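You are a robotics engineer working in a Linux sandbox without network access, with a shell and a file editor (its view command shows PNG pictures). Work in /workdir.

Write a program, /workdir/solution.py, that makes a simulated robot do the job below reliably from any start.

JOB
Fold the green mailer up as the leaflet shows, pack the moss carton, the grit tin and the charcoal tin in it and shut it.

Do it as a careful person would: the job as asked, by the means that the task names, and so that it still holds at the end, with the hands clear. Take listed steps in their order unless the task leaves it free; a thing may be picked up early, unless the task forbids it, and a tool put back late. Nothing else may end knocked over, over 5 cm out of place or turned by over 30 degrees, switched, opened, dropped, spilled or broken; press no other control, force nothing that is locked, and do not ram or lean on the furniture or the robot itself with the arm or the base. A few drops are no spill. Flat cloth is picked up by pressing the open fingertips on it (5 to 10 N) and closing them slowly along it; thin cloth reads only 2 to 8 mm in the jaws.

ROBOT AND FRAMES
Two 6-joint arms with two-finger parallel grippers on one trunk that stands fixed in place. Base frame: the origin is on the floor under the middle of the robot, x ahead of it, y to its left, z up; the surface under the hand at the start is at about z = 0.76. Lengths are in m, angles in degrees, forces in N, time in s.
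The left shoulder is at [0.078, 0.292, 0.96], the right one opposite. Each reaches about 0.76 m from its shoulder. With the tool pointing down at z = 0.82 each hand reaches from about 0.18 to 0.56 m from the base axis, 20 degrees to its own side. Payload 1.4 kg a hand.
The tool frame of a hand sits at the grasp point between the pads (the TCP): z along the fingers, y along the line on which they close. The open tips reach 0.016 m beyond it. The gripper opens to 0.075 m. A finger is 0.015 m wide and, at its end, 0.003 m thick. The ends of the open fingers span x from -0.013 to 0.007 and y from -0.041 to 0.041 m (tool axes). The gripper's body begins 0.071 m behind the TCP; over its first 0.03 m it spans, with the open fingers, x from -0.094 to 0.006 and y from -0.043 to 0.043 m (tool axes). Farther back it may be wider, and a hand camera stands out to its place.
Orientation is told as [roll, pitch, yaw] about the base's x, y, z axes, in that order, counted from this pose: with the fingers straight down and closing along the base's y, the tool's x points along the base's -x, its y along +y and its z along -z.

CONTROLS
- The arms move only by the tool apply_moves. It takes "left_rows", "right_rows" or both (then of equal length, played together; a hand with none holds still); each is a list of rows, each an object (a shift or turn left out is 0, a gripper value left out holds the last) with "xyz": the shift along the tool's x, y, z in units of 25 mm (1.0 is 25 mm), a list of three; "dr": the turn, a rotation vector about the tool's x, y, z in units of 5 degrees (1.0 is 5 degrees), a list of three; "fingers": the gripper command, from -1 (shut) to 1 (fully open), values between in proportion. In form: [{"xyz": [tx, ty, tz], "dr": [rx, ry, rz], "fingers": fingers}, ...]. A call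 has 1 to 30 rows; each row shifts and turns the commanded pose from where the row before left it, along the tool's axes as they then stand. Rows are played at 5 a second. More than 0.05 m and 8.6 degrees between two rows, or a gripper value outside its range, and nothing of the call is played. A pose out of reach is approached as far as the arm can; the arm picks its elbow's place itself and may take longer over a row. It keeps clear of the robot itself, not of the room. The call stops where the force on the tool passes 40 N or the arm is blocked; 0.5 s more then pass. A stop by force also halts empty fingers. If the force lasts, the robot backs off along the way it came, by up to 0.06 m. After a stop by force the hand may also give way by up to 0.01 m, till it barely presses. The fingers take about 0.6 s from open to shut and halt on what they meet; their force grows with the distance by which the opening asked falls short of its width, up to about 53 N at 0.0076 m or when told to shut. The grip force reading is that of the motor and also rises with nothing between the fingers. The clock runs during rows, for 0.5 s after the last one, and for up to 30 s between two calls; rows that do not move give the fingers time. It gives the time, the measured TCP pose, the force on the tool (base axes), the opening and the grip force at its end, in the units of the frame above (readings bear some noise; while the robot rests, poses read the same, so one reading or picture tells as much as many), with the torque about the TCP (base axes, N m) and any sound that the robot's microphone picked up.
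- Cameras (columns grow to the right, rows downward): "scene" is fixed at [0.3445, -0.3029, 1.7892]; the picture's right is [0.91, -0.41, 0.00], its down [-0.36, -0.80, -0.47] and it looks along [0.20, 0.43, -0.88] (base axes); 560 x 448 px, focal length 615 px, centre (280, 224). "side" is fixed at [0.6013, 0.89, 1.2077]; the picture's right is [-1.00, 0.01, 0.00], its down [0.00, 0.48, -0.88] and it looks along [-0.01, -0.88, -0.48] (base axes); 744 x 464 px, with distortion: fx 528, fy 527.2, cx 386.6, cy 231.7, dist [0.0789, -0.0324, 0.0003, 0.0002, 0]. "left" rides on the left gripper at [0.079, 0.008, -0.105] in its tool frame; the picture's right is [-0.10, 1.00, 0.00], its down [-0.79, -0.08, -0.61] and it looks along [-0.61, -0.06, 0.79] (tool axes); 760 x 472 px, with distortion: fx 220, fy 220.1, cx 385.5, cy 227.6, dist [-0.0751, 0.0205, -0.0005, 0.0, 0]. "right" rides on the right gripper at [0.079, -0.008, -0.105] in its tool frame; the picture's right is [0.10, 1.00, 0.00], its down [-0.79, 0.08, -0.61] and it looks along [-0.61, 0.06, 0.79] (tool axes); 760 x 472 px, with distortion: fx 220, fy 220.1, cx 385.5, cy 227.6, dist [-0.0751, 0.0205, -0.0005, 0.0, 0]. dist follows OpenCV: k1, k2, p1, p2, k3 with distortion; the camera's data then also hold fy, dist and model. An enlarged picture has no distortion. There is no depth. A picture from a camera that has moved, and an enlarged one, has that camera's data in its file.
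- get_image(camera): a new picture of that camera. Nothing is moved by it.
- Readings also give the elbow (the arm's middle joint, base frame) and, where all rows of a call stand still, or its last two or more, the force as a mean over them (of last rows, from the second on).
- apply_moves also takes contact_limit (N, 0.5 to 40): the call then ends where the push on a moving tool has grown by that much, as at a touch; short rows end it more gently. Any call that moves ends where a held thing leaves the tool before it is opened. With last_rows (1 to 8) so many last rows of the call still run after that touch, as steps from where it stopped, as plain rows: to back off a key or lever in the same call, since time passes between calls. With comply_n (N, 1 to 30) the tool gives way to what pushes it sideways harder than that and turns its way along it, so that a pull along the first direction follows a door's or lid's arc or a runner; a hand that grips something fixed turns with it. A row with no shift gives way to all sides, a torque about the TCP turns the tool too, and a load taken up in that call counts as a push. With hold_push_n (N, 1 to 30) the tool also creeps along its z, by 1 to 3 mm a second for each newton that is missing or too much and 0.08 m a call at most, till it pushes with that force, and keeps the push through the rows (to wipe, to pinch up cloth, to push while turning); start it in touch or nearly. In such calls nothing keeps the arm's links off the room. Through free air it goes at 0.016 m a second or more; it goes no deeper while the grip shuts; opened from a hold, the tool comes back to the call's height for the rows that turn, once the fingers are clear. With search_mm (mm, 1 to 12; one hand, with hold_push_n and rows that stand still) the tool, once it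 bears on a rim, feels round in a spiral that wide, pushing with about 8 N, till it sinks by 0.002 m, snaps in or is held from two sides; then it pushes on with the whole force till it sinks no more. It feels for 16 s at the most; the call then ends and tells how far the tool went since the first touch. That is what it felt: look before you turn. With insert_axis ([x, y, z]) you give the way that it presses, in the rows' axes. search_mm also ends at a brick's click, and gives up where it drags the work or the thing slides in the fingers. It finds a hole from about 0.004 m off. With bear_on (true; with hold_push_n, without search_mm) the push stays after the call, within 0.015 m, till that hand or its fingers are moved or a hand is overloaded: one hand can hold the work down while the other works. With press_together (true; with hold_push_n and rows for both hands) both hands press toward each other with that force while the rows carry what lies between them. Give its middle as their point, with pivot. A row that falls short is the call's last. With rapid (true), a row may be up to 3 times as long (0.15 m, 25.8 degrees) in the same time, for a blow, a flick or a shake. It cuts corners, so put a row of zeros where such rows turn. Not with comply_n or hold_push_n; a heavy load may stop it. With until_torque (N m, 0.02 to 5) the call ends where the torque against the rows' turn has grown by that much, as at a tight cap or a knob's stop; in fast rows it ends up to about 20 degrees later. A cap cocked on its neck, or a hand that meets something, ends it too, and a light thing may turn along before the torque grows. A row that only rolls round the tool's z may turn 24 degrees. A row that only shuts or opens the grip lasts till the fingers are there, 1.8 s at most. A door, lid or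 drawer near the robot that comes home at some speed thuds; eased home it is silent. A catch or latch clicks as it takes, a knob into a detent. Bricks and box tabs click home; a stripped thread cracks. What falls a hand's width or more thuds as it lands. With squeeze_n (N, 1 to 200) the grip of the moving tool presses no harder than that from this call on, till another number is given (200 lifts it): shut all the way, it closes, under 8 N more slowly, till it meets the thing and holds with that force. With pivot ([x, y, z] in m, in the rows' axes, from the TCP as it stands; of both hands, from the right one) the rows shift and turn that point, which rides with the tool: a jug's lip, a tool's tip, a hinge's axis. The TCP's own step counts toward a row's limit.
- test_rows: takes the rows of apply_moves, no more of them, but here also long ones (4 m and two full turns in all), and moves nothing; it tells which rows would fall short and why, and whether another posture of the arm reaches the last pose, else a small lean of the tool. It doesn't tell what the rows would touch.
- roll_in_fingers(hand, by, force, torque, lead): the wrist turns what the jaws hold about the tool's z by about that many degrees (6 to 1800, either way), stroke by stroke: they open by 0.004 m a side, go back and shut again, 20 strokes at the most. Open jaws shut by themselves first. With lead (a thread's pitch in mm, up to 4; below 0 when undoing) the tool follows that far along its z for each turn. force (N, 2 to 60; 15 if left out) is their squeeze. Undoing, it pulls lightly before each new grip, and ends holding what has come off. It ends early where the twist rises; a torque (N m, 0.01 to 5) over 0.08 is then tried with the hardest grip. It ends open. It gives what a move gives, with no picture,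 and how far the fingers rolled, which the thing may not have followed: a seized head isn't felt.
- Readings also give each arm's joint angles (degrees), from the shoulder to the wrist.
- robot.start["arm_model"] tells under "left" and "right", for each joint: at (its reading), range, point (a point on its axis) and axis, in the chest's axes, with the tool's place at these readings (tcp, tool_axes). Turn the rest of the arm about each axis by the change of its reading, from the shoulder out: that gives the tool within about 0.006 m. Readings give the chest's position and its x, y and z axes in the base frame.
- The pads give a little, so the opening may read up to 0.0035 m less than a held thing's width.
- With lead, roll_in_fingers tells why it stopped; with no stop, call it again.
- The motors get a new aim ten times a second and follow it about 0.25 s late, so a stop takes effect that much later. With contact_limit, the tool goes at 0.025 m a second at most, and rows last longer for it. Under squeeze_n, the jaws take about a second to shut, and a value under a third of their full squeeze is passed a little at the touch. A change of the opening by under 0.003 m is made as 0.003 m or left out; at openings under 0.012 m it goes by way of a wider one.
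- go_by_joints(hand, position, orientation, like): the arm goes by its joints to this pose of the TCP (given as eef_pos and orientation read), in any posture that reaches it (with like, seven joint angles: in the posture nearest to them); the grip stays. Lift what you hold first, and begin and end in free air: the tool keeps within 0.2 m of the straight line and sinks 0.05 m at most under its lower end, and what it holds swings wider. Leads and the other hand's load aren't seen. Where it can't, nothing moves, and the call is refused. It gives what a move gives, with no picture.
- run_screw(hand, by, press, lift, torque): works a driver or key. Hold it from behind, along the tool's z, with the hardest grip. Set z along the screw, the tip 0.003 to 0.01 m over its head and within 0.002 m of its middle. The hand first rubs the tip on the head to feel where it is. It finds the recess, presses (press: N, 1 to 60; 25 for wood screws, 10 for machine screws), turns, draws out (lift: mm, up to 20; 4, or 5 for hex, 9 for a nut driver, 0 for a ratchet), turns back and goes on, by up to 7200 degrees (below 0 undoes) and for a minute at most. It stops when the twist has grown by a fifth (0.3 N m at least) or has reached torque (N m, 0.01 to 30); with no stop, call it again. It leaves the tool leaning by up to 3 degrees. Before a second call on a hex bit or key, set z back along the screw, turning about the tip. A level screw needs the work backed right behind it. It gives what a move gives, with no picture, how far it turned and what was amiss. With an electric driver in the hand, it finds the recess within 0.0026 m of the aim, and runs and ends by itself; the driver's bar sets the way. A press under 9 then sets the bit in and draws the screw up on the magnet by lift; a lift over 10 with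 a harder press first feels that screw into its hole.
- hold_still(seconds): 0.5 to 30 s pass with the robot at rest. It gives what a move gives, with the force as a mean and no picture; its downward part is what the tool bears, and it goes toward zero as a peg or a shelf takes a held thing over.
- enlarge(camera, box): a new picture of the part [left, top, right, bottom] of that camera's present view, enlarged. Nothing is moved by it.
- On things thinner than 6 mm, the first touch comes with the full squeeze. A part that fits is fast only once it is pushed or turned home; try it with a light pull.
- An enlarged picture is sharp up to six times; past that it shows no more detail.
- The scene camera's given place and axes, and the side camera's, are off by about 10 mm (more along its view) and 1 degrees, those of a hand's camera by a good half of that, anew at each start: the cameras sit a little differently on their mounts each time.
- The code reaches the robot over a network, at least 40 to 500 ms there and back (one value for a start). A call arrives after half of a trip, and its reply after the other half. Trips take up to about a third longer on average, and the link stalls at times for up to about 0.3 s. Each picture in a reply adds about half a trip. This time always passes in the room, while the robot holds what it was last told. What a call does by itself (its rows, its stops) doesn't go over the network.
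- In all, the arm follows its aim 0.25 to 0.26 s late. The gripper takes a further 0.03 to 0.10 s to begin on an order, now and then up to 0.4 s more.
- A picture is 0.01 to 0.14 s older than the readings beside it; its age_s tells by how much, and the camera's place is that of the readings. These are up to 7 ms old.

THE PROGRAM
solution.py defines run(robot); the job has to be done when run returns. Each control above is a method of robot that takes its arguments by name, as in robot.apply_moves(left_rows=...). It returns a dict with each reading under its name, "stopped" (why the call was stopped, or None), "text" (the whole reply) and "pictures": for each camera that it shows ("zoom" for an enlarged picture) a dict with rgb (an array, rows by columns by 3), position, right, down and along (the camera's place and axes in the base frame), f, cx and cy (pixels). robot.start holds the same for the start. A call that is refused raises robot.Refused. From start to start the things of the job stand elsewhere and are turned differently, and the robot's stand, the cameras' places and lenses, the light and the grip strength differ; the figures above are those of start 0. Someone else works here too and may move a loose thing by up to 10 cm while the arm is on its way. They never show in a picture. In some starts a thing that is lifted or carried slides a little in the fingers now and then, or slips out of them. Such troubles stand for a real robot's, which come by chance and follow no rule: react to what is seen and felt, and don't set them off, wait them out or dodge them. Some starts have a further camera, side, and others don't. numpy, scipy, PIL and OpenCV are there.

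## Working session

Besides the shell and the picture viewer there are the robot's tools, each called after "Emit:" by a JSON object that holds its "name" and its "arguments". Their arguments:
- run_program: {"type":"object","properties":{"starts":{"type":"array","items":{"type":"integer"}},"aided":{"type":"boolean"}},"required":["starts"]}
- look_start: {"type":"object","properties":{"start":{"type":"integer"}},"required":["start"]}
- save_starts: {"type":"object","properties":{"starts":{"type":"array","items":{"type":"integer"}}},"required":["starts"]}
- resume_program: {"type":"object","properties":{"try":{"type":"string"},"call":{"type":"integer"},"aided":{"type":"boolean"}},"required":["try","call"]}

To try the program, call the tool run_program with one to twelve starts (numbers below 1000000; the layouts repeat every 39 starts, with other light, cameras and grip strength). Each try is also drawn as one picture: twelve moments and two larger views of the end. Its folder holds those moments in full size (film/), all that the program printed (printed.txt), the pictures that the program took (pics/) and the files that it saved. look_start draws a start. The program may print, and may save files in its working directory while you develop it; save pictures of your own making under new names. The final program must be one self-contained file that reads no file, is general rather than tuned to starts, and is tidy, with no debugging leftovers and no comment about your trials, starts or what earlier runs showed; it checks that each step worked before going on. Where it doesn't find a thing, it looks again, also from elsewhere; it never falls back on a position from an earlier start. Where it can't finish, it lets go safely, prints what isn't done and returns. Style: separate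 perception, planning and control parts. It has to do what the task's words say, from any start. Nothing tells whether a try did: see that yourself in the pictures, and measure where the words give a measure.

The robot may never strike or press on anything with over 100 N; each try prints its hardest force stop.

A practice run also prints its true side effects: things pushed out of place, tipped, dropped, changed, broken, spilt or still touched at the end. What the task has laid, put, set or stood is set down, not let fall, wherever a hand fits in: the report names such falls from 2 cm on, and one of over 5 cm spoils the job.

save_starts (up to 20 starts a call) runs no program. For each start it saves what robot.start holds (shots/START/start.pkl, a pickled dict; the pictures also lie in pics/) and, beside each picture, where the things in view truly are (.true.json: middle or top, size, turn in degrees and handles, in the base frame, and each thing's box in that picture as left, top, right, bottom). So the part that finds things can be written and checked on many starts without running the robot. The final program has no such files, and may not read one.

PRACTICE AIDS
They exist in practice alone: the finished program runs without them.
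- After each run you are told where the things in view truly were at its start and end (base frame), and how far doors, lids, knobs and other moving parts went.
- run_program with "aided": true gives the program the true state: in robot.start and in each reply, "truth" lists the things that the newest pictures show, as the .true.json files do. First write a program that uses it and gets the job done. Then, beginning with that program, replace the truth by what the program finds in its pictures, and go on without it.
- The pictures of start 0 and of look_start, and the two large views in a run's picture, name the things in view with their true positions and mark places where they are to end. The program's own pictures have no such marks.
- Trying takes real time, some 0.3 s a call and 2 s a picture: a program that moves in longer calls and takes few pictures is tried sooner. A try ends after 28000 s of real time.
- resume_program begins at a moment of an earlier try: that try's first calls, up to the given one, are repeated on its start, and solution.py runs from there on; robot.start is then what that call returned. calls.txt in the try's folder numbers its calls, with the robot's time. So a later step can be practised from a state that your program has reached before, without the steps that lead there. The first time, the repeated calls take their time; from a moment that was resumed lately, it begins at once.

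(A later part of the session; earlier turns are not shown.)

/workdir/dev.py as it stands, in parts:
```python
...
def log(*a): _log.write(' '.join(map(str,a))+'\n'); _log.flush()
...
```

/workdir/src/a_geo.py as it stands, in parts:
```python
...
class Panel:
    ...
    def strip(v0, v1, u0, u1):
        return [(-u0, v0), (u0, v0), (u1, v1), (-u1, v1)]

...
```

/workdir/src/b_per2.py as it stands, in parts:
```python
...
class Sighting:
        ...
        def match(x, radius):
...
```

Emit:
{"name": "run_program", "arguments": {"starts": [0,1,4,7,9,11,15,20], "aided": true}}

```text
start 0: the program ran to its end; ended at 238 s after 147 calls; force stops 0; side effects: none; picture: runs/064_start0/film.png
truly, at the start (base frame, m): green mailer middle [0.494, 0.217, 0.721], turned -90.0 degrees; moss carton middle [0.596, -0.098, 0.736], turned 83.0 degrees; green mailer inside top [0.498, 0.217, 0.723], turned -90.0 degrees; grit tin middle [0.514, -0.091, 0.735], turned 91.0 degrees; charcoal tin middle [0.678, -0.104, 0.736], turned 90.0 degrees; plant guide card middle [0.374, -0.631, 0.829], turned -158.0 degrees; clip jar lid middle [0.324, -0.715, 0.879], turned to 220.0 degrees (shut 0.0, open 220.0); paper napkin middle [0.355, -0.658, 0.76], its own corners [[0.435, -0.569, 0.76], [0.265, -0.578, 0.76], [0.274, -0.747, 0.76], [0.444, -0.739, 0.76]], 100% lying open; long tweezers middle [0.422, -0.729, 0.884], turned -159.0 degrees; clip jar middle [0.41, -0.718, 0.843], turned 88.0 degrees; planting stick middle [0.433, -0.729, 0.879], turned -158.0 degrees; crumpled paper towel middle [0.392, -0.727, 0.849], turned -168.0 degrees; clip jar clip middle [0.479, -0.72, 0.882], turned to 150.0 degrees (shut 0.0, open 150.0); plastic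 beaker middle [0.229, -0.694, 0.801], turned 180.0 degrees; green mailer front wall middle [0.405, 0.217, 0.721], turned to 0.0 degrees (shut 90.0, open 0.0); marble pebble middle [0.169, -0.703, 0.768], turned 7.0 degrees
truly, at the end (base frame, m): green mailer middle [0.527, 0.227, 0.722], turned -70.0 degrees; moss carton middle [0.596, -0.098, 0.736], turned 83.0 degrees; green mailer inside top [0.531, 0.228, 0.723], turned -70.0 degrees; grit tin middle [0.514, -0.091, 0.735], turned 91.0 degrees; charcoal tin middle [0.678, -0.104, 0.736], turned 90.0 degrees; green mailer left front ear middle [0.418, 0.31, 0.746], turned to 0.0 degrees (shut 90.0, open 0.0); green mailer left inner wall middle [0.461, 0.413, 0.722], turned to 0.0 degrees (shut 90.0, open 0.0); green mailer left wall top middle [0.473, 0.38, 0.722], turned to 0.0 degrees (shut 90.0, open 0.0); plant guide card middle [0.374, -0.631, 0.829], turned -158.0 degrees; green mailer left outer wall middle [0.485, 0.346, 0.722], turned to 0.1 degrees (shut 90.0, open 0.0); green mailer front wall middle [0.455, 0.202, 0.747], turned to 53.3 degrees (shut 90.0, open 0.0); clip jar lid middle [0.324, -0.715, 0.879], turned to 220.0 degrees (shut 0.0, open 220.0); green mailer left back ear middle [0.571, 0.365, 0.722], turned to 0.2 degrees (shut 90.0, open 0.0); paper napkin middle [0.355, -0.658, 0.76], its own corners [[0.435, -0.569, 0.76], [0.265, -0.578, 0.76], [0.274, -0.747, 0.76], [0.444, -0.739, 0.76]], 100% lying open; plastic beaker middle [0.229, -0.694, 0.801], turned 180.0 degrees; long tweezers middle [0.422, -0.729, 0.884], turned -159.0 degrees
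truly, parts that move: clip jar lid turns from 0 (shut) to 220 (open) degrees: 220 at the start, 220 to 220 on the way, 220 at the end; clip jar clip turns from 0 (shut) to 150 (open) degrees: 150 at the start, 150 to 150 on the way, 150 at the end; green mailer front wall turns from 90 (shut) to 0 (open) degrees: 0 at the start, 0 to 100.2 on the way, 53.3 at the end; green mailer left front ear turns from 90 (shut) to 0 (open) degrees: -0 at the start, -0 to -0 on the way, 0 at the end; green mailer left wall top turns from 90 (shut) to 0 (open) degrees: 0 at the start, 0 to 0 on the way, 0 at the end; green mailer left outer wall turns from 90 (shut) to 0 (open) degrees: -0 at the start, -0 to 0.1 on the way, 0.1 at the end; green mailer left inner wall turns from 90 (shut) to 0 (open) degrees: 0 at the start, 0 to 0 on the way, 0 at the end; green mailer left back ear turns from 90 (shut) to 0 (open) degrees: 0 at the start, 0 to 0.2 on the way, 0.2 at the end

start 1: the program ran to its end; ended at 675 s after 414 calls; force stops 0; side effects: refill front is still touched; picture: runs/064_start1/film.png
truly, at the start (base frame, m): green mailer middle [0.292, 0.037, 0.721], turned -120.0 degrees; moss carton middle [0.368, -0.283, 0.736], turned 94.0 degrees; green mailer inside top [0.296, 0.035, 0.723], turned -120.0 degrees; grit tin middle [0.287, -0.293, 0.735], turned 102.0 degrees; charcoal tin middle [0.45, -0.274, 0.736], turned 101.0 degrees; green mailer front wall middle [0.216, 0.081, 0.721], turned to 0.0 degrees (shut 90.0, open 0.0); goods tray middle [0.368, -0.283, 0.725], turned 97.0 degrees; green mailer right outer wall middle [0.229, -0.072, 0.721], turned to -0.0 degrees (shut 90.0, open 0.0); green mailer back wall middle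 [0.37, -0.008, 0.721], turned to -0.0 degrees (shut 90.0, open 0.0); green mailer right front ear middle [0.159, -0.019, 0.721], turned to -0.0 degrees (shut 90.0, open 0.0); green mailer right back ear middle [0.311, -0.106, 0.721], turned to 0.0 degrees (shut 90.0, open 0.0); green mailer right wall top middle [0.212, -0.103, 0.721], turned to -0.0 degrees (shut 90.0, open 0.0); green mailer left outer wall middle [0.355, 0.146, 0.721], turned to -0.0 degrees (shut 90.0, open 0.0); green mailer left front ear middle [0.274, 0.18, 0.721], turned to -0.0 degrees (shut 90.0, open 0.0); green mailer left back ear middle [0.426, 0.093, 0.721], turned to 0.0 degrees (shut 90.0, open 0.0); green mailer right inner wall middle [0.194, -0.134, 0.721], turned to 0.0 degrees (shut 90.0, open 0.0)
truly, at the end (base frame, m): green mailer middle [0.417, 0.049, 0.722], turned -77.0 degrees; moss carton middle [0.368, -0.283, 0.736], turned 94.0 degrees; green mailer inside top [0.421, 0.05, 0.723], turned -77.0 degrees; grit tin middle [0.287, -0.293, 0.735], turned 102.0 degrees; charcoal tin middle [0.45, -0.274, 0.736], turned 101.0 degrees; green mailer right inner wall middle [0.455, -0.113, 0.772], turned to 2.1 degrees (shut 90.0, open 0.0); green mailer left front ear middle [0.363, 0.136, 0.753], turned to 73.6 degrees (shut 90.0, open 0.0); green mailer front wall middle [0.362, 0.036, 0.754], turned to 89.6 degrees (shut 90.0, open 0.0); green mailer right wall top middle [0.453, -0.105, 0.738], turned to 64.0 degrees (shut 90.0, open 0.0); green mailer right outer wall middle [0.446, -0.073, 0.728], turned to 11.1 degrees (shut 90.0, open 0.0); green mailer right front ear middle [0.408, -0.053, 0.753], turned to 74.8 degrees (shut 90.0, open 0.0); green mailer right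 back ear middle [0.483, -0.034, 0.759], turned to 77.5 degrees (shut 90.0, open 0.0); green mailer left outer wall middle [0.388, 0.171, 0.722], turned to 0.6 degrees (shut 90.0, open 0.0); green mailer left back ear middle [0.439, 0.153, 0.759], turned to 75.3 degrees (shut 90.0, open 0.0); green mailer left wall top middle [0.38, 0.206, 0.722], turned to 1.1 degrees (shut 90.0, open 0.0); green mailer right lid wing middle [0.537, -0.032, 0.834], turned to 0.9 degrees (shut 90.0, open 0.0)
truly, parts that move: green mailer front wall turns from 90 (shut) to 0 (open) degrees: 0 at the start, 0 to 145.6 on the way, 89.6 at the end; green mailer right outer wall turns from 90 (shut) to 0 (open) degrees: -0 at the start, -0.1 to 14.2 on the way, 11.1 at the end; green mailer back wall turns from 90 (shut) to 0 (open) degrees: -0 at the start, -0.4 to 92.4 on the way, 69.7 at the end; green mailer right front ear turns from 90 (shut) to 0 (open) degrees: -0 at the start, -20.8 to 138.6 on the way, 74.8 at the end; green mailer right back ear turns from 90 (shut) to 0 (open) degrees: 0 at the start, -0.4 to 139.6 on the way, 77.5 at the end; green mailer right wall top turns from 90 (shut) to 0 (open) degrees: -0 at the start, -0.1 to 64 on the way, 64 at the end; green mailer left outer wall turns from 90 (shut) to 0 (open) degrees: -0 at the start, -0 to 12.2 on the way, 0.6 at the end; green mailer left front ear turns from 90 (shut) to 0 (open) degrees: -0 at the start, -20.8 to 137.5 on the way, 73.6 at the end

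start 4: the program ran to its end; ended at 928 s after 424 calls; force stops 0; side effects: refill front is still touched; picture: runs/064_start4/film.png
truly, at the start (base frame, m): green mailer middle [0.412, 0.052, 0.721], turned -61.0 degrees; moss carton middle [0.441, -0.302, 0.736], turned 109.0 degrees; green mailer inside top [0.415, 0.054, 0.723], turned -61.0 degrees; grit tin middle [0.365, -0.333, 0.735], turned 117.0 degrees; charcoal tin middle [0.517, -0.271, 0.736], turned 116.0 degrees; green mailer front wall middle [0.334, 0.009, 0.721], turned to 0.0 degrees (shut 90.0, open 0.0); goods tray middle [0.441, -0.302, 0.725], turned 112.0 degrees; green mailer left front ear middle [0.279, 0.11, 0.721], turned to -0.0 degrees (shut 90.0, open 0.0); green mailer right front ear middle [0.391, -0.091, 0.721], turned to -0.0 degrees (shut 90.0, open 0.0); green mailer left outer wall middle [0.351, 0.162, 0.721], turned to -0.0 degrees (shut 90.0, open 0.0); green mailer right inner wall middle [0.508, -0.121, 0.721], turned to 0.0 degrees (shut 90.0, open 0.0); green mailer left wall top middle [0.333, 0.193, 0.721], turned to 0.0 degrees (shut 90.0, open 0.0); green mailer right wall top middle [0.49, -0.09, 0.721], turned to 0.0 degrees (shut 90.0, open 0.0); green mailer right outer wall middle [0.473, -0.058, 0.721], turned to -0.0 degrees (shut 90.0, open 0.0); green mailer left inner wall middle [0.316, 0.224, 0.721], turned to 0.0 degrees (shut 90.0, open 0.0); green mailer back wall middle [0.49, 0.095, 0.721], turned to -0.0 degrees (shut 90.0, open 0.0)
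truly, at the end (base frame, m): green mailer middle [0.409, -0.021, 0.722], turned -77.0 degrees; moss carton middle [0.437, -0.278, 0.736], turned 115.0 degrees; green mailer inside top [0.413, -0.02, 0.723], turned -77.0 degrees; grit tin middle [0.364, -0.317, 0.735], turned 123.0 degrees; charcoal tin middle [0.509, -0.241, 0.736], turned 122.0 degrees; green mailer right inner wall middle [0.445, -0.181, 0.776], turned to 1.4 degrees (shut 90.0, open 0.0); green mailer left front ear middle [0.356, 0.065, 0.753], turned to 77.5 degrees (shut 90.0, open 0.0); green mailer front wall middle [0.353, -0.033, 0.754], turned to 89.1 degrees (shut 90.0, open 0.0); green mailer right wall top middle [0.443, -0.174, 0.741], turned to 63.3 degrees (shut 90.0, open 0.0); green mailer right outer wall middle [0.436, -0.143, 0.73], turned to 14.6 degrees (shut 90.0, open 0.0); goods tray middle [0.436, -0.274, 0.725], turned 118.0 degrees; green mailer right back ear middle [0.471, -0.104, 0.759], turned to 79.1 degrees (shut 90.0, open 0.0); green mailer right front ear middle [0.398, -0.121, 0.753], turned to 76.6 degrees (shut 90.0, open 0.0); green mailer left outer wall middle [0.381, 0.102, 0.722], turned to 0.7 degrees (shut 90.0, open 0.0); green mailer left back ear middle [0.43, 0.081, 0.759], turned to 78.4 degrees (shut 90.0, open 0.0); green mailer right lid wing middle [0.523, -0.104, 0.836], turned to 0.7 degrees (shut 90.0, open 0.0)
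truly, parts that move: green mailer front wall turns from 90 (shut) to 0 (open) degrees: 0 at the start, 0 to 140.3 on the way, 89.1 at the end; green mailer left front ear turns from 90 (shut) to 0 (open) degrees: -0 at the start, -7.9 to 140.8 on the way, 77.5 at the end; green mailer right front ear turns from 90 (shut) to 0 (open) degrees: -0 at the start, -7.9 to 138.4 on the way, 76.6 at the end; green mailer left outer wall turns from 90 (shut) to 0 (open) degrees: -0 at the start, -0 to 12.2 on the way, 0.7 at the end; green mailer right inner wall turns from 90 (shut) to 0 (open) degrees: 0 at the start, 0 to 6.8 on the way, 1.4 at the end; green mailer left wall top turns from 90 (shut) to 0 (open) degrees: 0 at the start, 0 to 1.2 on the way, 0.8 at the end; green mailer right wall top turns from 90 (shut) to 0 (open) degrees: 0 at the start, 0 to 63.3 on the way, 63.3 at the end; green mailer right outer wall turns from 90 (shut) to 0 (open) degrees: -0 at the start, -0.1 to 15.1 on the way, 14.6 at the end

start 7: the program ran to its end; ended at 751 s after 462 calls; force stops 0; side effects: refill front is still touched; picture: runs/064_start7/film.png
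truly, at the start (base frame, m): green mailer middle [0.433, 0.141, 0.721], turned -29.0 degrees; moss carton middle [0.467, -0.271, 0.736], turned -51.0 degrees; green mailer inside top [0.434, 0.144, 0.723], turned -29.0 degrees; grit tin middle [0.528, -0.216, 0.735], turned -43.0 degrees; charcoal tin middle [0.406, -0.325, 0.736], turned -44.0 degrees; green mailer front wall middle [0.389, 0.063, 0.721], turned to 0.0 degrees (shut 90.0, open 0.0); green mailer left front ear middle [0.289, 0.12, 0.721], turned to -0.0 degrees (shut 90.0, open 0.0); green mailer left outer wall middle [0.322, 0.202, 0.721], turned to -0.0 degrees (shut 90.0, open 0.0); green mailer left wall top middle [0.291, 0.219, 0.721], turned to -0.0 degrees (shut 90.0, open 0.0); green mailer right front ear middle [0.49, 0.008, 0.721], turned to -0.0 degrees (shut 90.0, open 0.0); green mailer left inner wall middle [0.26, 0.236, 0.721], turned to -0.0 degrees (shut 90.0, open 0.0); green mailer left back ear middle [0.375, 0.273, 0.721], turned to 0.0 degrees (shut 90.0, open 0.0); green mailer back wall middle [0.476, 0.219, 0.721], turned to -0.0 degrees (shut 90.0, open 0.0); green mailer right outer wall middle [0.543, 0.079, 0.721], turned to -0.0 degrees (shut 90.0, open 0.0); green mailer right wall top middle [0.574, 0.062, 0.721], turned to 0.0 degrees (shut 90.0, open 0.0); green mailer right back ear middle [0.576, 0.161, 0.721], turned to 0.0 degrees (shut 90.0, open 0.0)
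truly, at the end (base frame, m): green mailer middle [0.417, 0.052, 0.722], turned -76.0 degrees; moss carton middle [0.466, -0.263, 0.736], turned -51.0 degrees; green mailer inside top [0.421, 0.053, 0.723], turned -76.0 degrees; grit tin middle [0.527, -0.209, 0.735], turned -43.0 degrees; charcoal tin middle [0.405, -0.318, 0.736], turned -44.0 degrees; green mailer right inner wall middle [0.455, -0.095, 0.774], turned to 3.0 degrees (shut 90.0, open 0.0); green mailer left front ear middle [0.36, 0.14, 0.753], turned to 69.6 degrees (shut 90.0, open 0.0); green mailer front wall middle [0.362, 0.038, 0.754], turned to 89.3 degrees (shut 90.0, open 0.0); green mailer right wall top middle [0.456, -0.099, 0.739], turned to 81.1 degrees (shut 90.0, open 0.0); green mailer right outer wall middle [0.448, -0.069, 0.729], turned to 12.5 degrees (shut 90.0, open 0.0); green mailer right front ear middle [0.409, -0.049, 0.753], turned to 75.7 degrees (shut 90.0, open 0.0); green mailer left outer wall middle [0.385, 0.174, 0.722], turned to 0.6 degrees (shut 90.0, open 0.0); green mailer right back ear middle [0.482, -0.031, 0.758], turned to 72.7 degrees (shut 90.0, open 0.0); green mailer left back ear middle [0.433, 0.157, 0.758], turned to 73.2 degrees (shut 90.0, open 0.0); green mailer left wall top middle [0.376, 0.209, 0.722], turned to 1.1 degrees (shut 90.0, open 0.0); green mailer back wall middle [0.48, 0.069, 0.753], turned to 73.4 degrees (shut 90.0, open 0.0)
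truly, parts that move: green mailer front wall turns from 90 (shut) to 0 (open) degrees: 0 at the start, 0 to 142.4 on the way, 89.3 at the end; green mailer left front ear turns from 90 (shut) to 0 (open) degrees: -0 at the start, -12.4 to 141.4 on the way, 69.6 at the end; green mailer left outer wall turns from 90 (shut) to 0 (open) degrees: -0 at the start, -0 to 11.8 on the way, 0.6 at the end; green mailer left wall top turns from 90 (shut) to 0 (open) degrees: -0 at the start, -0 to 1.3 on the way, 1.1 at the end; green mailer right front ear turns from 90 (shut) to 0 (open) degrees: -0 at the start, -12.4 to 141.2 on the way, 75.7 at the end; green mailer left inner wall turns from 90 (shut) to 0 (open) degrees: -0 at the start, -0 to 0.2 on the way, 0.2 at the end; green mailer left back ear turns from 90 (shut) to 0 (open) degrees: 0 at the start, -1.4 to 136.3 on the way, 73.2 at the end; green mailer back wall turns from 90 (shut) to 0 (open) degrees: -0 at the start, -0.6 to 92.5 on the way, 73.4 at the end

start 9: the program ran to its end; ended at 874 s after 612 calls; force stops 1, the hardest at 40 N; side effects: none; picture: runs/064_start9/film.png
truly, at the start (base frame, m): green mailer middle [0.448, 0.122, 0.721], turned -91.0 degrees; moss carton middle [0.462, -0.236, 0.736], turned 67.0 degrees; green mailer inside top [0.452, 0.122, 0.723], turned -91.0 degrees; grit tin middle [0.385, -0.208, 0.735], turned 75.0 degrees; charcoal tin middle [0.539, -0.264, 0.736], turned 74.0 degrees; green mailer right front ear middle [0.358, 0.009, 0.721], turned to -0.0 degrees (shut 90.0, open 0.0); green mailer front wall middle [0.359, 0.124, 0.721], turned to 0.0 degrees (shut 90.0, open 0.0); green mailer right outer wall middle [0.445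, -0.004, 0.721], turned to -0.0 degrees (shut 90.0, open 0.0); green mailer right wall top middle [0.445, -0.039, 0.721], turned to 0.0 degrees (shut 90.0, open 0.0); green mailer right inner wall middle [0.444, -0.075, 0.721], turned to 0.0 degrees (shut 90.0, open 0.0); green mailer left front ear middle [0.363, 0.239, 0.721], turned to -0.0 degrees (shut 90.0, open 0.0); green mailer right back ear middle [0.533, 0.005, 0.721], turned to 0.0 degrees (shut 90.0, open 0.0); green mailer back wall middle [0.537, 0.12, 0.721], turned to -0.0 degrees (shut 90.0, open 0.0); green mailer left outer wall middle [0.451, 0.248, 0.721], turned to -0.0 degrees (shut 90.0, open 0.0); green mailer left wall top middle [0.452, 0.284, 0.721], turned to 0.0 degrees (shut 90.0, open 0.0); goods tray middle [0.462, -0.236, 0.725], turned 70.0 degrees
truly, at the end (base frame, m): green mailer middle [0.43, 0.015, 0.721], turned -65.0 degrees; moss carton middle [0.462, -0.236, 0.736], turned 67.0 degrees; green mailer inside top [0.433, 0.016, 0.723], turned -65.0 degrees; grit tin middle [0.385, -0.208, 0.735], turned 75.0 degrees; charcoal tin middle [0.539, -0.264, 0.736], turned 74.0 degrees; green mailer left lid wing middle [0.461, 0.147, 0.838], turned to -1.4 degrees (shut 90.0, open 0.0); green mailer left inner wall middle [0.345, 0.193, 0.722], turned to 0.1 degrees (shut 90.0, open 0.0); goods tray middle [0.462, -0.236, 0.725], turned 70.0 degrees; green mailer left wall top middle [0.361, 0.161, 0.722], turned to 0.6 degrees (shut 90.0, open 0.0); green mailer left back ear middle [0.424, 0.12, 0.757], turned to 72.1 degrees (shut 90.0, open 0.0); green mailer right wall top middle [0.487, -0.107, 0.775], turned to 41.2 degrees (shut 90.0, open 0.0); green mailer left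 outer wall middle [0.376, 0.129, 0.722], turned to 0.1 degrees (shut 90.0, open 0.0); green mailer left front ear middle [0.357, 0.087, 0.755], turned to 75.7 degrees (shut 90.0, open 0.0); green mailer right inner wall middle [0.474, -0.08, 0.791], turned to 65.9 degrees (shut 90.0, open 0.0); green mailer tuck flap middle [0.524, 0.059, 0.92], turned to 0.3 degrees (shut 90.0, open 0.0); green mailer right front ear middle [0.438, -0.084, 0.755], turned to 82.7 degrees (shut 90.0, open 0.0)
truly, parts that move: green mailer right front ear turns from 90 (shut) to 0 (open) degrees: -0 at the start, -13.9 to 139.4 on the way, 82.7 at the end; green mailer front wall turns from 90 (shut) to 0 (open) degrees: 0 at the start, 0 to 143.1 on the way, 85.1 at the end; green mailer right outer wall turns from 90 (shut) to 0 (open) degrees: -0 at the start, -0.1 to 90.1 on the way, 53.2 at the end; green mailer right wall top turns from 90 (shut) to 0 (open) degrees: 0 at the start, -0.1 to 76.7 on the way, 41.2 at the end; green mailer right inner wall turns from 90 (shut) to 0 (open) degrees: 0 at the start, 0 to 111.5 on the way, 65.9 at the end; green mailer left front ear turns from 90 (shut) to 0 (open) degrees: -0 at the start, -13.9 to 141.7 on the way, 75.7 at the end; green mailer right back ear turns from 90 (shut) to 0 (open) degrees: 0 at the start, -1.3 to 140.2 on the way, 83.3 at the end; green mailer back wall turns from 90 (shut) to 0 (open) degrees: -0 at the start, -0.3 to 92.4 on the way, 85.1 at the end

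start 11: the program ran to its end; ended at 399 s after 255 calls; force stops 0; side effects: none; picture: runs/064_start11/film.png
truly, at the start (base frame, m): green mailer middle [0.362, 0.157, 0.721], turned -102.0 degrees; moss carton middle [0.433, -0.202, 0.736], turned -33.0 degrees; green mailer inside top [0.366, 0.156, 0.723], turned -102.0 degrees; grit tin middle [0.474, -0.131, 0.735], turned -25.0 degrees; charcoal tin middle [0.392, -0.273, 0.736], turned -26.0 degrees; goods tray middle [0.433, -0.202, 0.725], turned -30.0 degrees; green mailer back wall middle [0.449, 0.139, 0.721], turned to -0.0 degrees (shut 90.0, open 0.0); green mailer front wall middle [0.275, 0.174, 0.721], turned to 0.0 degrees (shut 90.0, open 0.0); green mailer right outer wall middle [0.336, 0.033, 0.721], turned to -0.0 degrees (shut 90.0, open 0.0); green mailer left outer wall middle [0.387, 0.28, 0.721], turned to -0.0 degrees (shut 90.0, open 0.0); green mailer right inner wall middle [0.322, -0.037, 0.721], turned to 0.0 degrees (shut 90.0, open 0.0); green mailer right back ear middle [0.424, 0.026, 0.721], turned to 0.0 degrees (shut 90.0, open 0.0); green mailer left back ear middle [0.471, 0.252, 0.721], turned to 0.0 degrees (shut 90.0, open 0.0); green mailer right front ear middle [0.253, 0.062, 0.721], turned to -0.0 degrees (shut 90.0, open 0.0); green mailer left front ear middle [0.299, 0.287, 0.721], turned to -0.0 degrees (shut 90.0, open 0.0); green mailer right wall top middle [0.329, -0.002, 0.721], turned to 0.0 degrees (shut 90.0, open 0.0)
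truly, at the end (base frame, m): green mailer middle [0.427, 0.19, 0.742], turned -94.0 degrees; moss carton middle [0.434, -0.202, 0.736], turned -33.0 degrees; green mailer inside top [0.431, 0.19, 0.742], turned -94.0 degrees; grit tin middle [0.475, -0.131, 0.735], turned -25.0 degrees; charcoal tin middle [0.393, -0.273, 0.736], turned -26.0 degrees; green mailer left front ear middle [0.381, 0.308, 0.792], turned to -0.2 degrees (shut 90.0, open 0.0); green mailer front wall middle [0.374, 0.194, 0.793], turned to 69.3 degrees (shut 90.0, open 0.0); green mailer left wall top middle [0.437, 0.352, 0.742], turned to -0.0 degrees (shut 90.0, open 0.0); green mailer left inner wall middle [0.44, 0.387, 0.742], turned to -0.0 degrees (shut 90.0, open 0.0); green mailer left outer wall middle [0.435, 0.316, 0.742], turned to 0.0 degrees (shut 90.0, open 0.0); goods tray middle [0.434, -0.202, 0.725], turned -30.0 degrees; green mailer left back ear middle [0.518, 0.299, 0.722], turned to 0.3 degrees (shut 90.0, open 0.0); green mailer right front ear middle [0.366, 0.079, 0.792], turned to -0.3 degrees (shut 90.0, open 0.0); green mailer back wall middle [0.512, 0.184, 0.722], turned to 20.9 degrees (shut 90.0, open 0.0); green mailer right outer wall middle [0.418, 0.064, 0.742], turned to 0.0 degrees (shut 90.0, open 0.0); green mailer left lid wing middle [0.606, 0.284, 0.722], turned to 0.3 degrees (shut 90.0, open 0.0)
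truly, parts that move: green mailer back wall turns from 90 (shut) to 0 (open) degrees: -0 at the start, -1.9 to 21.1 on the way, 20.9 at the end; green mailer front wall turns from 90 (shut) to 0 (open) degrees: 0 at the start, 0 to 134.3 on the way, 69.3 at the end; green mailer right outer wall turns from 90 (shut) to 0 (open) degrees: -0 at the start, -0 to 2.4 on the way, 0 at the end; green mailer left outer wall turns from 90 (shut) to 0 (open) degrees: -0 at the start, -0 to 0.4 on the way, 0 at the end; green mailer right inner wall turns from 90 (shut) to 0 (open) degrees: 0 at the start, 0 to 2.4 on the way, 0.9 at the end; green mailer right back ear turns from 90 (shut) to 0 (open) degrees: 0 at the start, 0 to 1.4 on the way, 1.1 at the end; green mailer left back ear turns from 90 (shut) to 0 (open) degrees: 0 at the start, 0 to 0.3 on the way, 0.3 at the end; green mailer right front ear turns from 90 (shut) to 0 (open) degrees: -0 at the start, -0.3 to -0 on the way, -0.3 at the end

start 15: the program ran to its end; ended at 633 s after 413 calls; force stops 0; side effects: none; picture: runs/064_start15/film.png
truly, at the start (base frame, m): green mailer middle [0.3, 0.289, 0.721], turned -96.0 degrees; moss carton middle [0.314, -0.078, 0.736], turned -110.0 degrees; green mailer inside top [0.304, 0.289, 0.723], turned -96.0 degrees; grit tin middle [0.393, -0.101, 0.735], turned -102.0 degrees; charcoal tin middle [0.236, -0.054, 0.736], turned -103.0 degrees; plant guide card middle [0.174, -0.631, 0.829], turned -158.0 degrees; green mailer front wall middle [0.212, 0.299, 0.721], turned to 0.0 degrees (shut 90.0, open 0.0); green mailer back wall middle [0.389, 0.279, 0.721], turned to -0.0 degrees (shut 90.0, open 0.0); green mailer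 right outer wall middle [0.286, 0.164, 0.721], turned to -0.0 degrees (shut 90.0, open 0.0); green mailer right front ear middle [0.2, 0.184, 0.721], turned to -0.0 degrees (shut 90.0, open 0.0); green mailer right back ear middle [0.375, 0.165, 0.721], turned to 0.0 degrees (shut 90.0, open 0.0); green mailer right wall top middle [0.282, 0.128, 0.721], turned to 0.0 degrees (shut 90.0, open 0.0); green mailer left outer wall middle [0.314, 0.414, 0.721], turned to -0.0 degrees (shut 90.0, open 0.0); clip jar clip middle [0.279, -0.72, 0.882], turned to 150.0 degrees (shut 0.0, open 150.0); green mailer left front ear middle [0.225, 0.413, 0.721], turned to -0.0 degrees (shut 90.0, open 0.0); green mailer left back ear middle [0.4, 0.394, 0.721], turned to 0.0 degrees (shut 90.0, open 0.0)
truly, at the end (base frame, m): green mailer middle [0.456, 0.142, 0.746], turned -155.0 degrees; moss carton middle [0.28, -0.126, 0.736], turned -120.0 degrees; green mailer inside top [0.458, 0.138, 0.746], turned -155.0 degrees; grit tin middle [0.366, -0.151, 0.735], turned -111.0 degrees; charcoal tin middle [0.22, -0.077, 0.736], turned -113.0 degrees; green mailer front wall middle [0.435, 0.187, 0.802], turned to 68.2 degrees (shut 90.0, open 0.0); green mailer right front ear middle [0.331, 0.139, 0.801], turned to -1.1 degrees (shut 90.0, open 0.0); green mailer left front ear middle [0.539, 0.236, 0.801], turned to -1.1 degrees (shut 90.0, open 0.0); plant guide card middle [0.174, -0.631, 0.829], turned -158.0 degrees; goods tray middle [0.292, -0.115, 0.725], turned -117.0 degrees; green mailer right outer wall middle [0.342, 0.089, 0.746], turned to 0.2 degrees (shut 90.0, open 0.0); clip jar clip middle [0.279, -0.72, 0.882], turned to 150.0 degrees (shut 0.0, open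 150.0); green mailer right wall top middle [0.309, 0.074, 0.746], turned to -0.5 degrees (shut 90.0, open 0.0); planting stick middle [0.233, -0.729, 0.879], turned -158.0 degrees; long tweezers middle [0.222, -0.729, 0.884], turned -159.0 degrees; green mailer right inner wall middle [0.277, 0.059, 0.746], turned to -0.5 degrees (shut 90.0, open 0.0)
truly, parts that move: green mailer front wall turns from 90 (shut) to 0 (open) degrees: 0 at the start, 0 to 134.2 on the way, 68.2 at the end; green mailer back wall turns from 90 (shut) to 0 (open) degrees: -0 at the start, -2 to 27.8 on the way, 24.8 at the end; green mailer right outer wall turns from 90 (shut) to 0 (open) degrees: -0 at the start, -0 to 2.6 on the way, 0.2 at the end; green mailer right front ear turns from 90 (shut) to 0 (open) degrees: -0 at the start, -1.2 to -0 on the way, -1.1 at the end; green mailer right back ear turns from 90 (shut) to 0 (open) degrees: 0 at the start, 0 to 1.4 on the way, 1.2 at the end; green mailer right wall top turns from 90 (shut) to 0 (open) degrees: 0 at the start, -0.9 to 5.3 on the way, -0.5 at the end; green mailer left outer wall turns from 90 (shut) to 0 (open) degrees: -0 at the start, -0 to 2.3 on the way, 0.5 at the end; clip jar clip turns from 0 (shut) to 150 (open) degrees: 150 at the start, 150 to 150 on the way, 150 at the end

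start 20: the program ran to its end; ended at 708 s after 458 calls; force stops 0; side effects: refill right side is still touched; refill right inner is still touched; picture: runs/064_start20/film.png
truly, at the start (base frame, m): green mailer middle [0.402, 0.104, 0.721], turned -87.0 degrees; moss carton middle [0.341, -0.272, 0.736], turned 6.0 degrees; green mailer inside top [0.406, 0.104, 0.723], turned -87.0 degrees; grit tin middle [0.328, -0.191, 0.735], turned 14.0 degrees; charcoal tin middle [0.353, -0.353, 0.736], turned 13.0 degrees; green mailer front wall middle [0.314, 0.099, 0.721], turned to 0.0 degrees (shut 90.0, open 0.0); green mailer right front ear middle [0.321, -0.016, 0.721], turned to -0.0 degrees (shut 90.0, open 0.0); green mailer right outer wall middle [0.409, -0.022, 0.721], turned to -0.0 degrees (shut 90.0, open 0.0); goods tray middle [0.341, -0.272, 0.725], turned 9.0 degrees; green mailer left front ear middle [0.308, 0.214, 0.721], turned to -0.0 degrees (shut 90.0, open 0.0); green mailer right wall top middle [0.411, -0.058, 0.721], turned to 0.0 degrees (shut 90.0, open 0.0); green mailer right inner wall middle [0.413, -0.093, 0.721], turned to 0.0 degrees (shut 90.0, open 0.0); green mailer left outer wall middle [0.395, 0.23, 0.721], turned to -0.0 degrees (shut 90.0, open 0.0); green mailer back wall middle [0.491, 0.109, 0.721], turned to -0.0 degrees (shut 90.0, open 0.0); green mailer right back ear middle [0.496, -0.006, 0.721], turned to 0.0 degrees (shut 90.0, open 0.0); green mailer left wall top middle [0.393, 0.266, 0.721], turned to 0.0 degrees (shut 90.0, open 0.0)
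truly, at the end (base frame, m): green mailer middle [0.254, -0.265, 0.995], turned -85.0 degrees; moss carton middle [0.341, -0.272, 0.736], turned 6.0 degrees; green mailer inside top [0.258, -0.265, 0.993], turned -85.0 degrees; grit tin middle [0.328, -0.191, 0.735], turned 14.0 degrees; charcoal tin middle [0.353, -0.353, 0.736], turned 13.0 degrees; green mailer right inner wall middle [0.29, -0.346, 1.025], turned to 122.1 degrees (shut 90.0, open 0.0); green mailer right outer wall middle [0.287, -0.354, 1.023], turned to 90.4 degrees (shut 90.0, open 0.0); green mailer right back ear middle [0.306, -0.351, 0.997], turned to 90.0 degrees (shut 90.0, open 0.0); green mailer right wall top middle [0.313, -0.347, 1.044], turned to 53.4 degrees (shut 90.0, open 0.0); green mailer right front ear middle [0.265, -0.351, 1.048], turned to 90.0 degrees (shut 90.0, open 0.0); green mailer right lid wing middle [0.396, -0.357, 1.028], turned to 4.1 degrees (shut 90.0, open 0.0); green mailer back wall middle [0.315, -0.262, 0.972], turned to 89.8 degrees (shut 90.0, open 0.0); green mailer front wall middle [0.242, -0.261, 1.06], turned to 86.5 degrees (shut 90.0, open 0.0); green mailer lid middle [0.388, -0.252, 1.018], turned to -10.8 degrees (shut 90.0, open 0.0); green mailer left back ear middle [0.29, -0.166, 0.983], turned to 75.5 degrees (shut 90.0, open 0.0); green mailer left front ear middle [0.25, -0.167, 1.035], turned to 79.2 degrees (shut 90.0, open 0.0)
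truly, parts that move: green mailer front wall turns from 90 (shut) to 0 (open) degrees: 0 at the start, 0 to 141.7 on the way, 86.5 at the end; green mailer right front ear turns from 90 (shut) to 0 (open) degrees: -0 at the start, -10.9 to 138.5 on the way, 90 at the end; green mailer right outer wall turns from 90 (shut) to 0 (open) degrees: -0 at the start, -0.1 to 90.5 on the way, 90.4 at the end; green mailer left front ear turns from 90 (shut) to 0 (open) degrees: -0 at the start, -10.9 to 144.1 on the way, 79.2 at the end; green mailer right wall top turns from 90 (shut) to 0 (open) degrees: 0 at the start, -8.4 to 76.9 on the way, 53.4 at the end; green mailer right inner wall turns from 90 (shut) to 0 (open) degrees: 0 at the start, 0 to 147.1 on the way, 122.1 at the end; green mailer left outer wall turns from 90 (shut) to 0 (open) degrees: -0 at the start, -0 to 10.5 on the way, 0.1 at the end; green mailer back wall turns from 90 (shut) to 0 (open) degrees: -0 at the start, -0.2 to 91.3 on the way, 89.8 at the end
```

```bash
cd /workdir; cat > sm <<'E'
#!/bin/bash
# ./sm RUNPREFIX : steps and failures of each start on one line each
for d in runs/$1*/; do echo "--- $d"; grep "==\|FAILED\|GAVE\|OVER\|DONE\|STOP" $d/log.txt | python3 -c "
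import sys,re
o=[]
for l in sys.stdin:
    if l.startswith('=='):
        m=re.match(r'== (.*) (\d+) (\d+)s',l); o.append(''.join(w[0] for w in m[1].split() if w!='the')[:4]+m[2])
    elif 'STOP' in l: o.append('[STOP %s]'%' '.join(l.split()[1:2]+l.split()[6:14]))
    else: o.append('['+re.sub(r'the |\'|Trouble','',l.strip())[:130]+']')
print(' '.join(o))"; done
E
chmod +x sm; ./sm 064
```

```text
--- runs/064_start0/
fmag0 rfw38 [FAILED 76 Bump(a pose was out of reach) [raise_front, perform, run, follow, follow, play]] [RECOVER 76] rfw88 [FAILED 103 NoWay(a pose is out of reach) [raise_front, perform, run, follow, follow]] [RECOVER 103] rfw115 [FAILED 115 NoWay(no hand gets at place) [raise_front, first_of]] [RECOVER 115] rfw123 [FAILED 123 NoWay(no hand gets at place) [raise_front, first_of]] [RECOVER 123] rfw131 [FAILED 131 NoWay(no hand gets at place) [raise_front, first_of]] [RECOVER 131] rfw139 [FAILED 139 NoWay(no hand gets at place) [raise_front, first_of]] [RECOVER 139] [GAVE UP (could not raise front wall)]
--- runs/064_start1/
fmag0 rfw38 smwb100 ll120 rbw149 sfwu166 tlfe174 tlbe199 trfe207 trbe233 rrsw241 lriw253 [FAILED 332 (tabs have not clicked into their slots) [roll_over]] [RECOVER 332] rrsw343 rrsw366 rrsw378 rrsw390 rrsw402 [GAVE UP (could not raise right side wall)]
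--- runs/064_start11/
fmag0 rfw39 smwb115 ll136 ll165 [FAILED 170 NoWay(no hand gets at place) [lift_back, options, ranked]] [RECOVER 170] smwb178 [FAILED 184 (right hand has not got hold of wall) [set_out, grip]] [RECOVER 184] smwb193 [FAILED 201 (right hand has not got hold of wall) [set_out, grip]] [RECOVER 201] smwb210 [FAILED 216 (right hand has not got hold of wall) [set_out, grip]] [RECOVER 216] smwb225 [FAILED 231 (right hand has not got hold of wall) [set_out, grip]] [RECOVER 231] smwb240 [FAILED 246 (right hand has not got hold of wall) [set_out, grip]] [RECOVER 246] [GAVE UP (could not set mailer where both hands reach it)]
--- runs/064_start15/
fmag0 rfw38 smwb103 ll123 ll154 [FAILED 163 Moved(mailer has been moved) [lift_back, grip, approach]] [RECOVER 163] smwb174 ll187 [STOP 208 (right hand): the arm was blocked; the commanded] [FAILED 208 Bump(stopped in row 18 (right hand): arm was blocked; commanded pose is now measured one) [lift_back, follow, follow, p] [RECOVER 208] smwb224 [FAILED 230 Moved(mailer has been moved) [set_out, grip, approach]] [RECOVER 230] smwb241 [FAILED 247 Moved(mailer has been moved) [set_out, grip, approach]] [RECOVER 247] smwb258 [FAILED 264 Moved(mailer has been moved) [set_out, grip, approach]] [RECOVER 264] smwb275 ll290 [FAILED 315 (mailer is not seen as it should be) [lift_back, look, look]] [RECOVER 315] smwb328 [FAILED 334 Moved(mailer has been moved) [set_out, grip, approach]] [RECOVER 334] smwb345 [FAILED 351 Moved(mailer has been moved) [set_out, grip, approach]] [RECOVER 351] smwb362 [FAILED 368 Moved(mailer has been moved) [set_out, grip, approach]] [RECOVER 368] smwb379 [FAILED 385 Moved(mailer has been moved) [set_out, grip, approach]] [RECOVER 385] smwb396 [FAILED 402 Moved(mailer has been moved) [set_out, grip, approach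]] [RECOVER 402] [GAVE UP (could not set mailer where both hands reach it)]
--- runs/064_start20/
fmag0 rfw38 smwb77 ll96 rbw125 sfwu141 tlfe148 tlbe174 trfe182 trbe208 rrsw216 lriw228 [FAILED 307 (tabs have not clicked into their slots) [roll_over]] [RECOVER 307] lriw318 [STOP 359 (right hand): the arm was blocked; the commanded] [FAILED 360 Bump(stopped in row 12 (right hand): arm was blocked; commanded pose is now measured one) [roll_over, latch, follow, fo] [RECOVER 360] [STOP 361 (right hand): the held thing left the tool;] lriw378 [FAILED 385 (mailer is not seen as it should be) [roll_over, hold_upright, release, look, look]] [RECOVER 385] lriw398 [FAILED 405 (mailer is not seen as it should be) [roll_over, hold_upright, release, look, look]] [RECOVER 405] lriw418 [FAILED 425 (mailer is not seen as it should be) [roll_over, hold_upright, release, look, look]] [RECOVER 425] lriw438 [FAILED 445 (mailer is not seen as it should be) [roll_over, hold_upright, release, look, look]] [RECOVER 445] [GAVE UP (could not lock right inner wall)]
--- runs/064_start4/
fmag0 rfw38 smwb77 ll98 rbw127 sfwu144 tlfe151 tlbe176 trfe184 trbe210 rrsw218 lriw230 [STOP 262 (right hand): the arm was blocked; the commanded] [FAILED 263 Bump(stopped in row 6 (right hand): arm was blocked; commanded pose is now measured one) [roll_over, latch, follow, fol] [RECOVER 263] rrsw277 rrsw300 lriw312 [STOP 344 (right hand): the arm was blocked; the commanded] [FAILED 345 Bump(stopped in row 6 (right hand): arm was blocked; commanded pose is now measured one) [roll_over, latch, follow, fol] [RECOVER 345] smwb359 rrsw373 rrsw400 rrsw412 [GAVE UP (could not raise right side wall)]
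--- runs/064_start7/
fmag0 rfw38 smwb92 ll113 rbw142 sfwu158 tlfe165 tlbe191 trfe198 trbe225 rrsw232 lriw244 [STOP 308 (right hand): the arm was blocked; the commanded] [FAILED 309 Bump(stopped in row 8 (right hand): arm was blocked; commanded pose is now measured one) [roll_over, latch, follow, fol] [RECOVER 309] smwb321 rrsw335 rrsw362 rrsw374 rrsw386 lriw398 [STOP 426 (right hand): the arm was blocked; the commanded] [FAILED 427 Bump(stopped in row 11 (right hand): arm was blocked; commanded pose is now measured one) [roll_over, latch, follow, fo] [RECOVER 427] rrsw439 [GAVE UP (could not raise right side wall)]
--- runs/064_start9/
fmag0 rfw38 [STOP 44 (left hand): the force on the tool passed] [FAILED 44 Bump(stopped in row 1 (left hand): force on tool passed its limit at 40 N (readings are from after stop); commanded pose] [RECOVER 44] rfw55 smwb94 ll115 rbw144 sfwu160 tlfe167 tlbe192 trfe199 trbe225 rrsw232 lriw244 [FAILED 323 (tabs have not clicked into their slots) [roll_over]] [RECOVER 323] lriw334 [STOP 373 (right hand): the arm was blocked; the commanded] [FAILED 374 Bump(stopped in row 12 (right hand): arm was blocked; commanded pose is now measured one) [roll_over, latch, follow, fo] [RECOVER 374] lriw386 [STOP 425 (right hand): the arm was blocked; the commanded] [FAILED 426 Bump(stopped in row 12 (right hand): arm was blocked; commanded pose is now measured one) [roll_over, latch, follow, fo] [RECOVER 426] lriw438 [STOP 477 (right hand): the arm was blocked; the commanded] [FAILED 478 Bump(stopped in row 13 (right hand): arm was blocked; commanded pose is now measured one) [roll_over, latch, follow, fo] [RECOVER 478] smwb490 lriw504 [STOP 547 (right hand): the arm was blocked; the commanded] [FAILED 548 Bump(stopped in row 11 (right hand): arm was blocked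; commanded pose is now measured one) [roll_over, latch, follow, fo] [RECOVER 548] lriw560 [STOP 599 (right hand): the arm was blocked; the commanded] [FAILED 600 Bump(stopped in row 12 (right hand): arm was blocked; commanded pose is now measured one) [roll_over, latch, follow, fo] [RECOVER 600] [GAVE UP (could not lock right inner wall)]
```

```bash
cd /workdir; cat lg; ./lg 064_start1 241 300 | cut -c1-210
```

```text
#!/bin/bash
# ./lg RUN FROM_CALL TO_CALL
python3 - "$@" <<'P'
import sys,glob,re
f=glob.glob(f'/workdir/runs/{sys.argv[1]}/log.txt')[0]; a,b=int(sys.argv[2]),int(sys.argv[3]); n=0; last=''
for l in open(f):
    if 'TXT' in l or 'KEY' in l or 'VAR' in l: continue
    m=re.match(r'\s*(?:STOP |FAILED |RECOVER )?(\d+) ',l+' ') or re.search(r'^== .* (\d+) \d+s',l)
    if m: n=int(m.group(1))
    if not a<=n<=b: continue
    l=re.sub(r'\(the readings are from after.*?now the mea\w*| real \d+|stopped in |the force on the tool passed its limit|, *-?0\.0(?=,)','',l.strip()); l=re.sub(r' +',' ',l).replace('[ ','[').replace('. ]',']').replace(' ]',']')
    l=re.sub(r'(err|P) \[([^\]]*)\]',lambda m:m.group(1)[0]+'['+' '.join('%.0f'%float(x) if m.group(1)=='err' or abs(float(x))>5 else '%.1f'%float(x) for x in m.group(2).split())+']',l).replace('-0 ','0 ').replace('-0]','0]')
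    l=re.sub(r" B \[[^]]*\]","",l)
    if l.startswith('FAILED'): l=re.sub(r"Bump\(.*? \[","Bump [",l)
    if 'LOOK' in l:
        k=re.sub(r'.*mv[01] ','',l) if re.search(r'mv[01]\b',l) else l
        if k==last or re.search(r'mv0$',l): continue
        last=k
    print(l[:170])
P
241 399s LOOK ag0.89 [407 46] 9 e1.0/-0.5 mv0 FR=90 BA=64? lfe=75 lbe=76 rfe=75 rbe=78
== raise the right side wall 241 399s
242 tilt l [-58 45 37] e[0 0 3] P[1.1 -2.2 -6] op 2.3
244 tilt l [-58 45 37] e[1 1 0] P[-0.9 0.8 3.5] op 2.3
245 raise_side r [0 -194 -61] e[-1 -4 -2] P[0.2 1.7 -0.7] op 0.0
246 tilt l [-58 45 37] e[0 2 3] P[0.6 -1.6 -4.0] op 2.3
247 bear_down l [-58 45 37] e[2 1 4] P[0.3 -1.6 -16] op 2.3
248 raise_side r [0 -175 55] e[0 -1 0] P[0.1 -0.1 0.9] op 0.0
249 tilt l [-57 45 37] e[2 0 2] P[-0.3 -0.2 -0.3] op 2.3
250 bear_down l [-57 45 37] e[4 1 4] P[-0.3 -1.0 -14] op 2.3
253 424s LOOK ag0.81 [409 47] 10 e1.1/-0.0 mv3 FR=90 BA=65 lfe=74 lbe=76 rfe=75 rbe=78 ro=36(11) rt=3(60) ri=4
== lock the right inner wall 253 424s
256 roll_over r [20 -56 70] e[-17 -8 -16] P[2.4 1.0 -3.5] op 44.1 | box [0.7 -0.8] 0 FR=89 BA=65 lfe=74 lbe=75 rfe=75 rbe=78 ro=9 rt=55 ri=2
257 let_go l [-57 45 37] e[2 0 3] P[-0.2 -0.3 -0.7] op 2.3
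259 let_go l [-56 45 87] e[-1 2 -3] P[-0.3 0.7 2.4] op 32.4
262 440s LOOK ag0.78 [409 46] 10 e0.4/0.0 mv1 FR=87 BA=65 lfe=74 lbe=75 rfe=90(75) rbe=83(78) ro=89(9) rt=67(55) ri=35(2)
266 444s LOOK ag0.68 [409 47] 10 e0.8/-0.1 mv1 FR=87 BA=65 lfe=74 lbe=76 rfe=90(75) rbe=78 ro=89(9) rt=68(55) ri=37(2)
267 grip l [41 99 47] e[0 0 3] P[-0.0 0.1 0.2] op 32.4
269 run l [21 91 35] e[2 -1 4] P[-0.6 0.1 1.0] op 2.0
270 bear_down l [21 91 35] e[2 0 3] P[-0.6 0.0 -7] op 2.0
273 454s LOOK ag0.61 [417 48] 13 e0.4/-0.2 mv14 FR=87 BA=92? lfe=75 lbe=89 rfe=90(75) rbe=86(77) ro=92(0) rt=67(55) ri=35?
275 roll_over r [20 -72 22] e[-7 -14 -4] P[2.9 0.3 -4.0] op 27.7 | box [0. -0.4] 0 BA=92 lfe=74 lbe=88 rfe=75 rbe=77 rt=55 ri=2
277 latch r [20 -90 16] e[-6 1 0] P[2.5 0.0 -2.2] op 2.0 | box [0.8 -1.6] 0 BA=92 lfe=74 lbe=87 rfe=93 rbe=92 ro=6 rt=54 ri=2
280 latch r [-39 -87 70] e[-3 0 1] P[1.5 0.3 -1.5] op 12.1 | box [0.8 -1.6] 0 BA=92 lfe=74 lbe=87 rfe=88 rbe=92 ro=6 rt=54 ri=2
282 latch r [-39 -87 70] e[-2 1 -2] P[-0.3 -0.9 -17] op 12.1 | box [0.8 -1.6] 0 BA=92 lfe=74 lbe=87 rfe=86 rbe=92 ro=6 rt=54 ri=2
286 latch r [-39 -87 70] e[0 2 -4] P[-2.2 -1.5 -22] op 12.5 | box [0.8 -1.6] 0 BA=92 lfe=74 lbe=87 rfe=86 rbe=92 ro=6 rt=54 ri=2
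288 latch r [-39 -87 70] e[-2 0 -2] P[-0.0 0.0 -0.2] op 12.5 | box [0.8 -1.6] 0 BA=92 lfe=74 lbe=87 rfe=86 rbe=92 ro=6 rt=54 ri=2
290 latch r [-39 -87 70] e[0 0 -4] P[-2.0 -0.9 -20] op 12.5 | box [0.8 -1.6] 0 BA=92 lfe=74 lbe=87 rfe=83 rbe=92 ro=6 rt=54 ri=2
294 latch r [-39 -87 70] e[1 1 -4] P[-3.1 -1.5 -21] op 12.9 | box [0.8 -1.6] 0 BA=92 lfe=74 lbe=87 rfe=86 rbe=89 ro=6 rt=54 ri=2
296 latch r [-39 -87 70] e[-2 -1 -4] P[-1.6 -0.3 1.9] op 12.9 | box [0.8 -1.6] 0 BA=92 lfe=74 lbe=87 rfe=85 rbe=89 ro=6 rt=54 ri=2
298 latch r [-39 -87 70] e[-3 -1 -3] P[0.0 -0.3 -11] op 12.9 | box [0.8 -1.6] 0 BA=92 lfe=74 lbe=87 rfe=84 rbe=89 ro=6 rt=54 ri=2
```

```bash
cd /workdir; ls runs | tr '\n' ' '
```

```text
002_start0 004_start13 005_start0 006_start0 007_start22 008_start22 009_start22 010_start22 011_start22 012_start22 013_start9 014_start9 015_start9 016_start9 017_start22 017_start4 017_start9 018_start9 019_start22 019_start9 020_start9 021_start9 022_start22 022_start9 023_start22 024_start22 024_start9 025_start22 026_start22 027_start22 028_start22 029_start22 030_start22 031_start22 032_start22 033_start22 034_start22 035_start22 036_start22 037_start22 038_start22 039_start22 040_start22 041_start22 042_start22 043_start22 044_start22 045_start22 046_start22 047_start22 048_start22 049_start22 050_start22 051_start22 052_start22 053_start22 054_start22 055_start22 056_start22 057_start22 058_start22 059_start22 061_start0 061_start11 061_start15 061_start20 061_start7 062_start1 062_start11 062_start15 062_start20 062_start5 062_start9 063_start1 064_start0 064_start1 064_start11 064_start15 064_start20 064_start4 064_start7 064_start9 
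```

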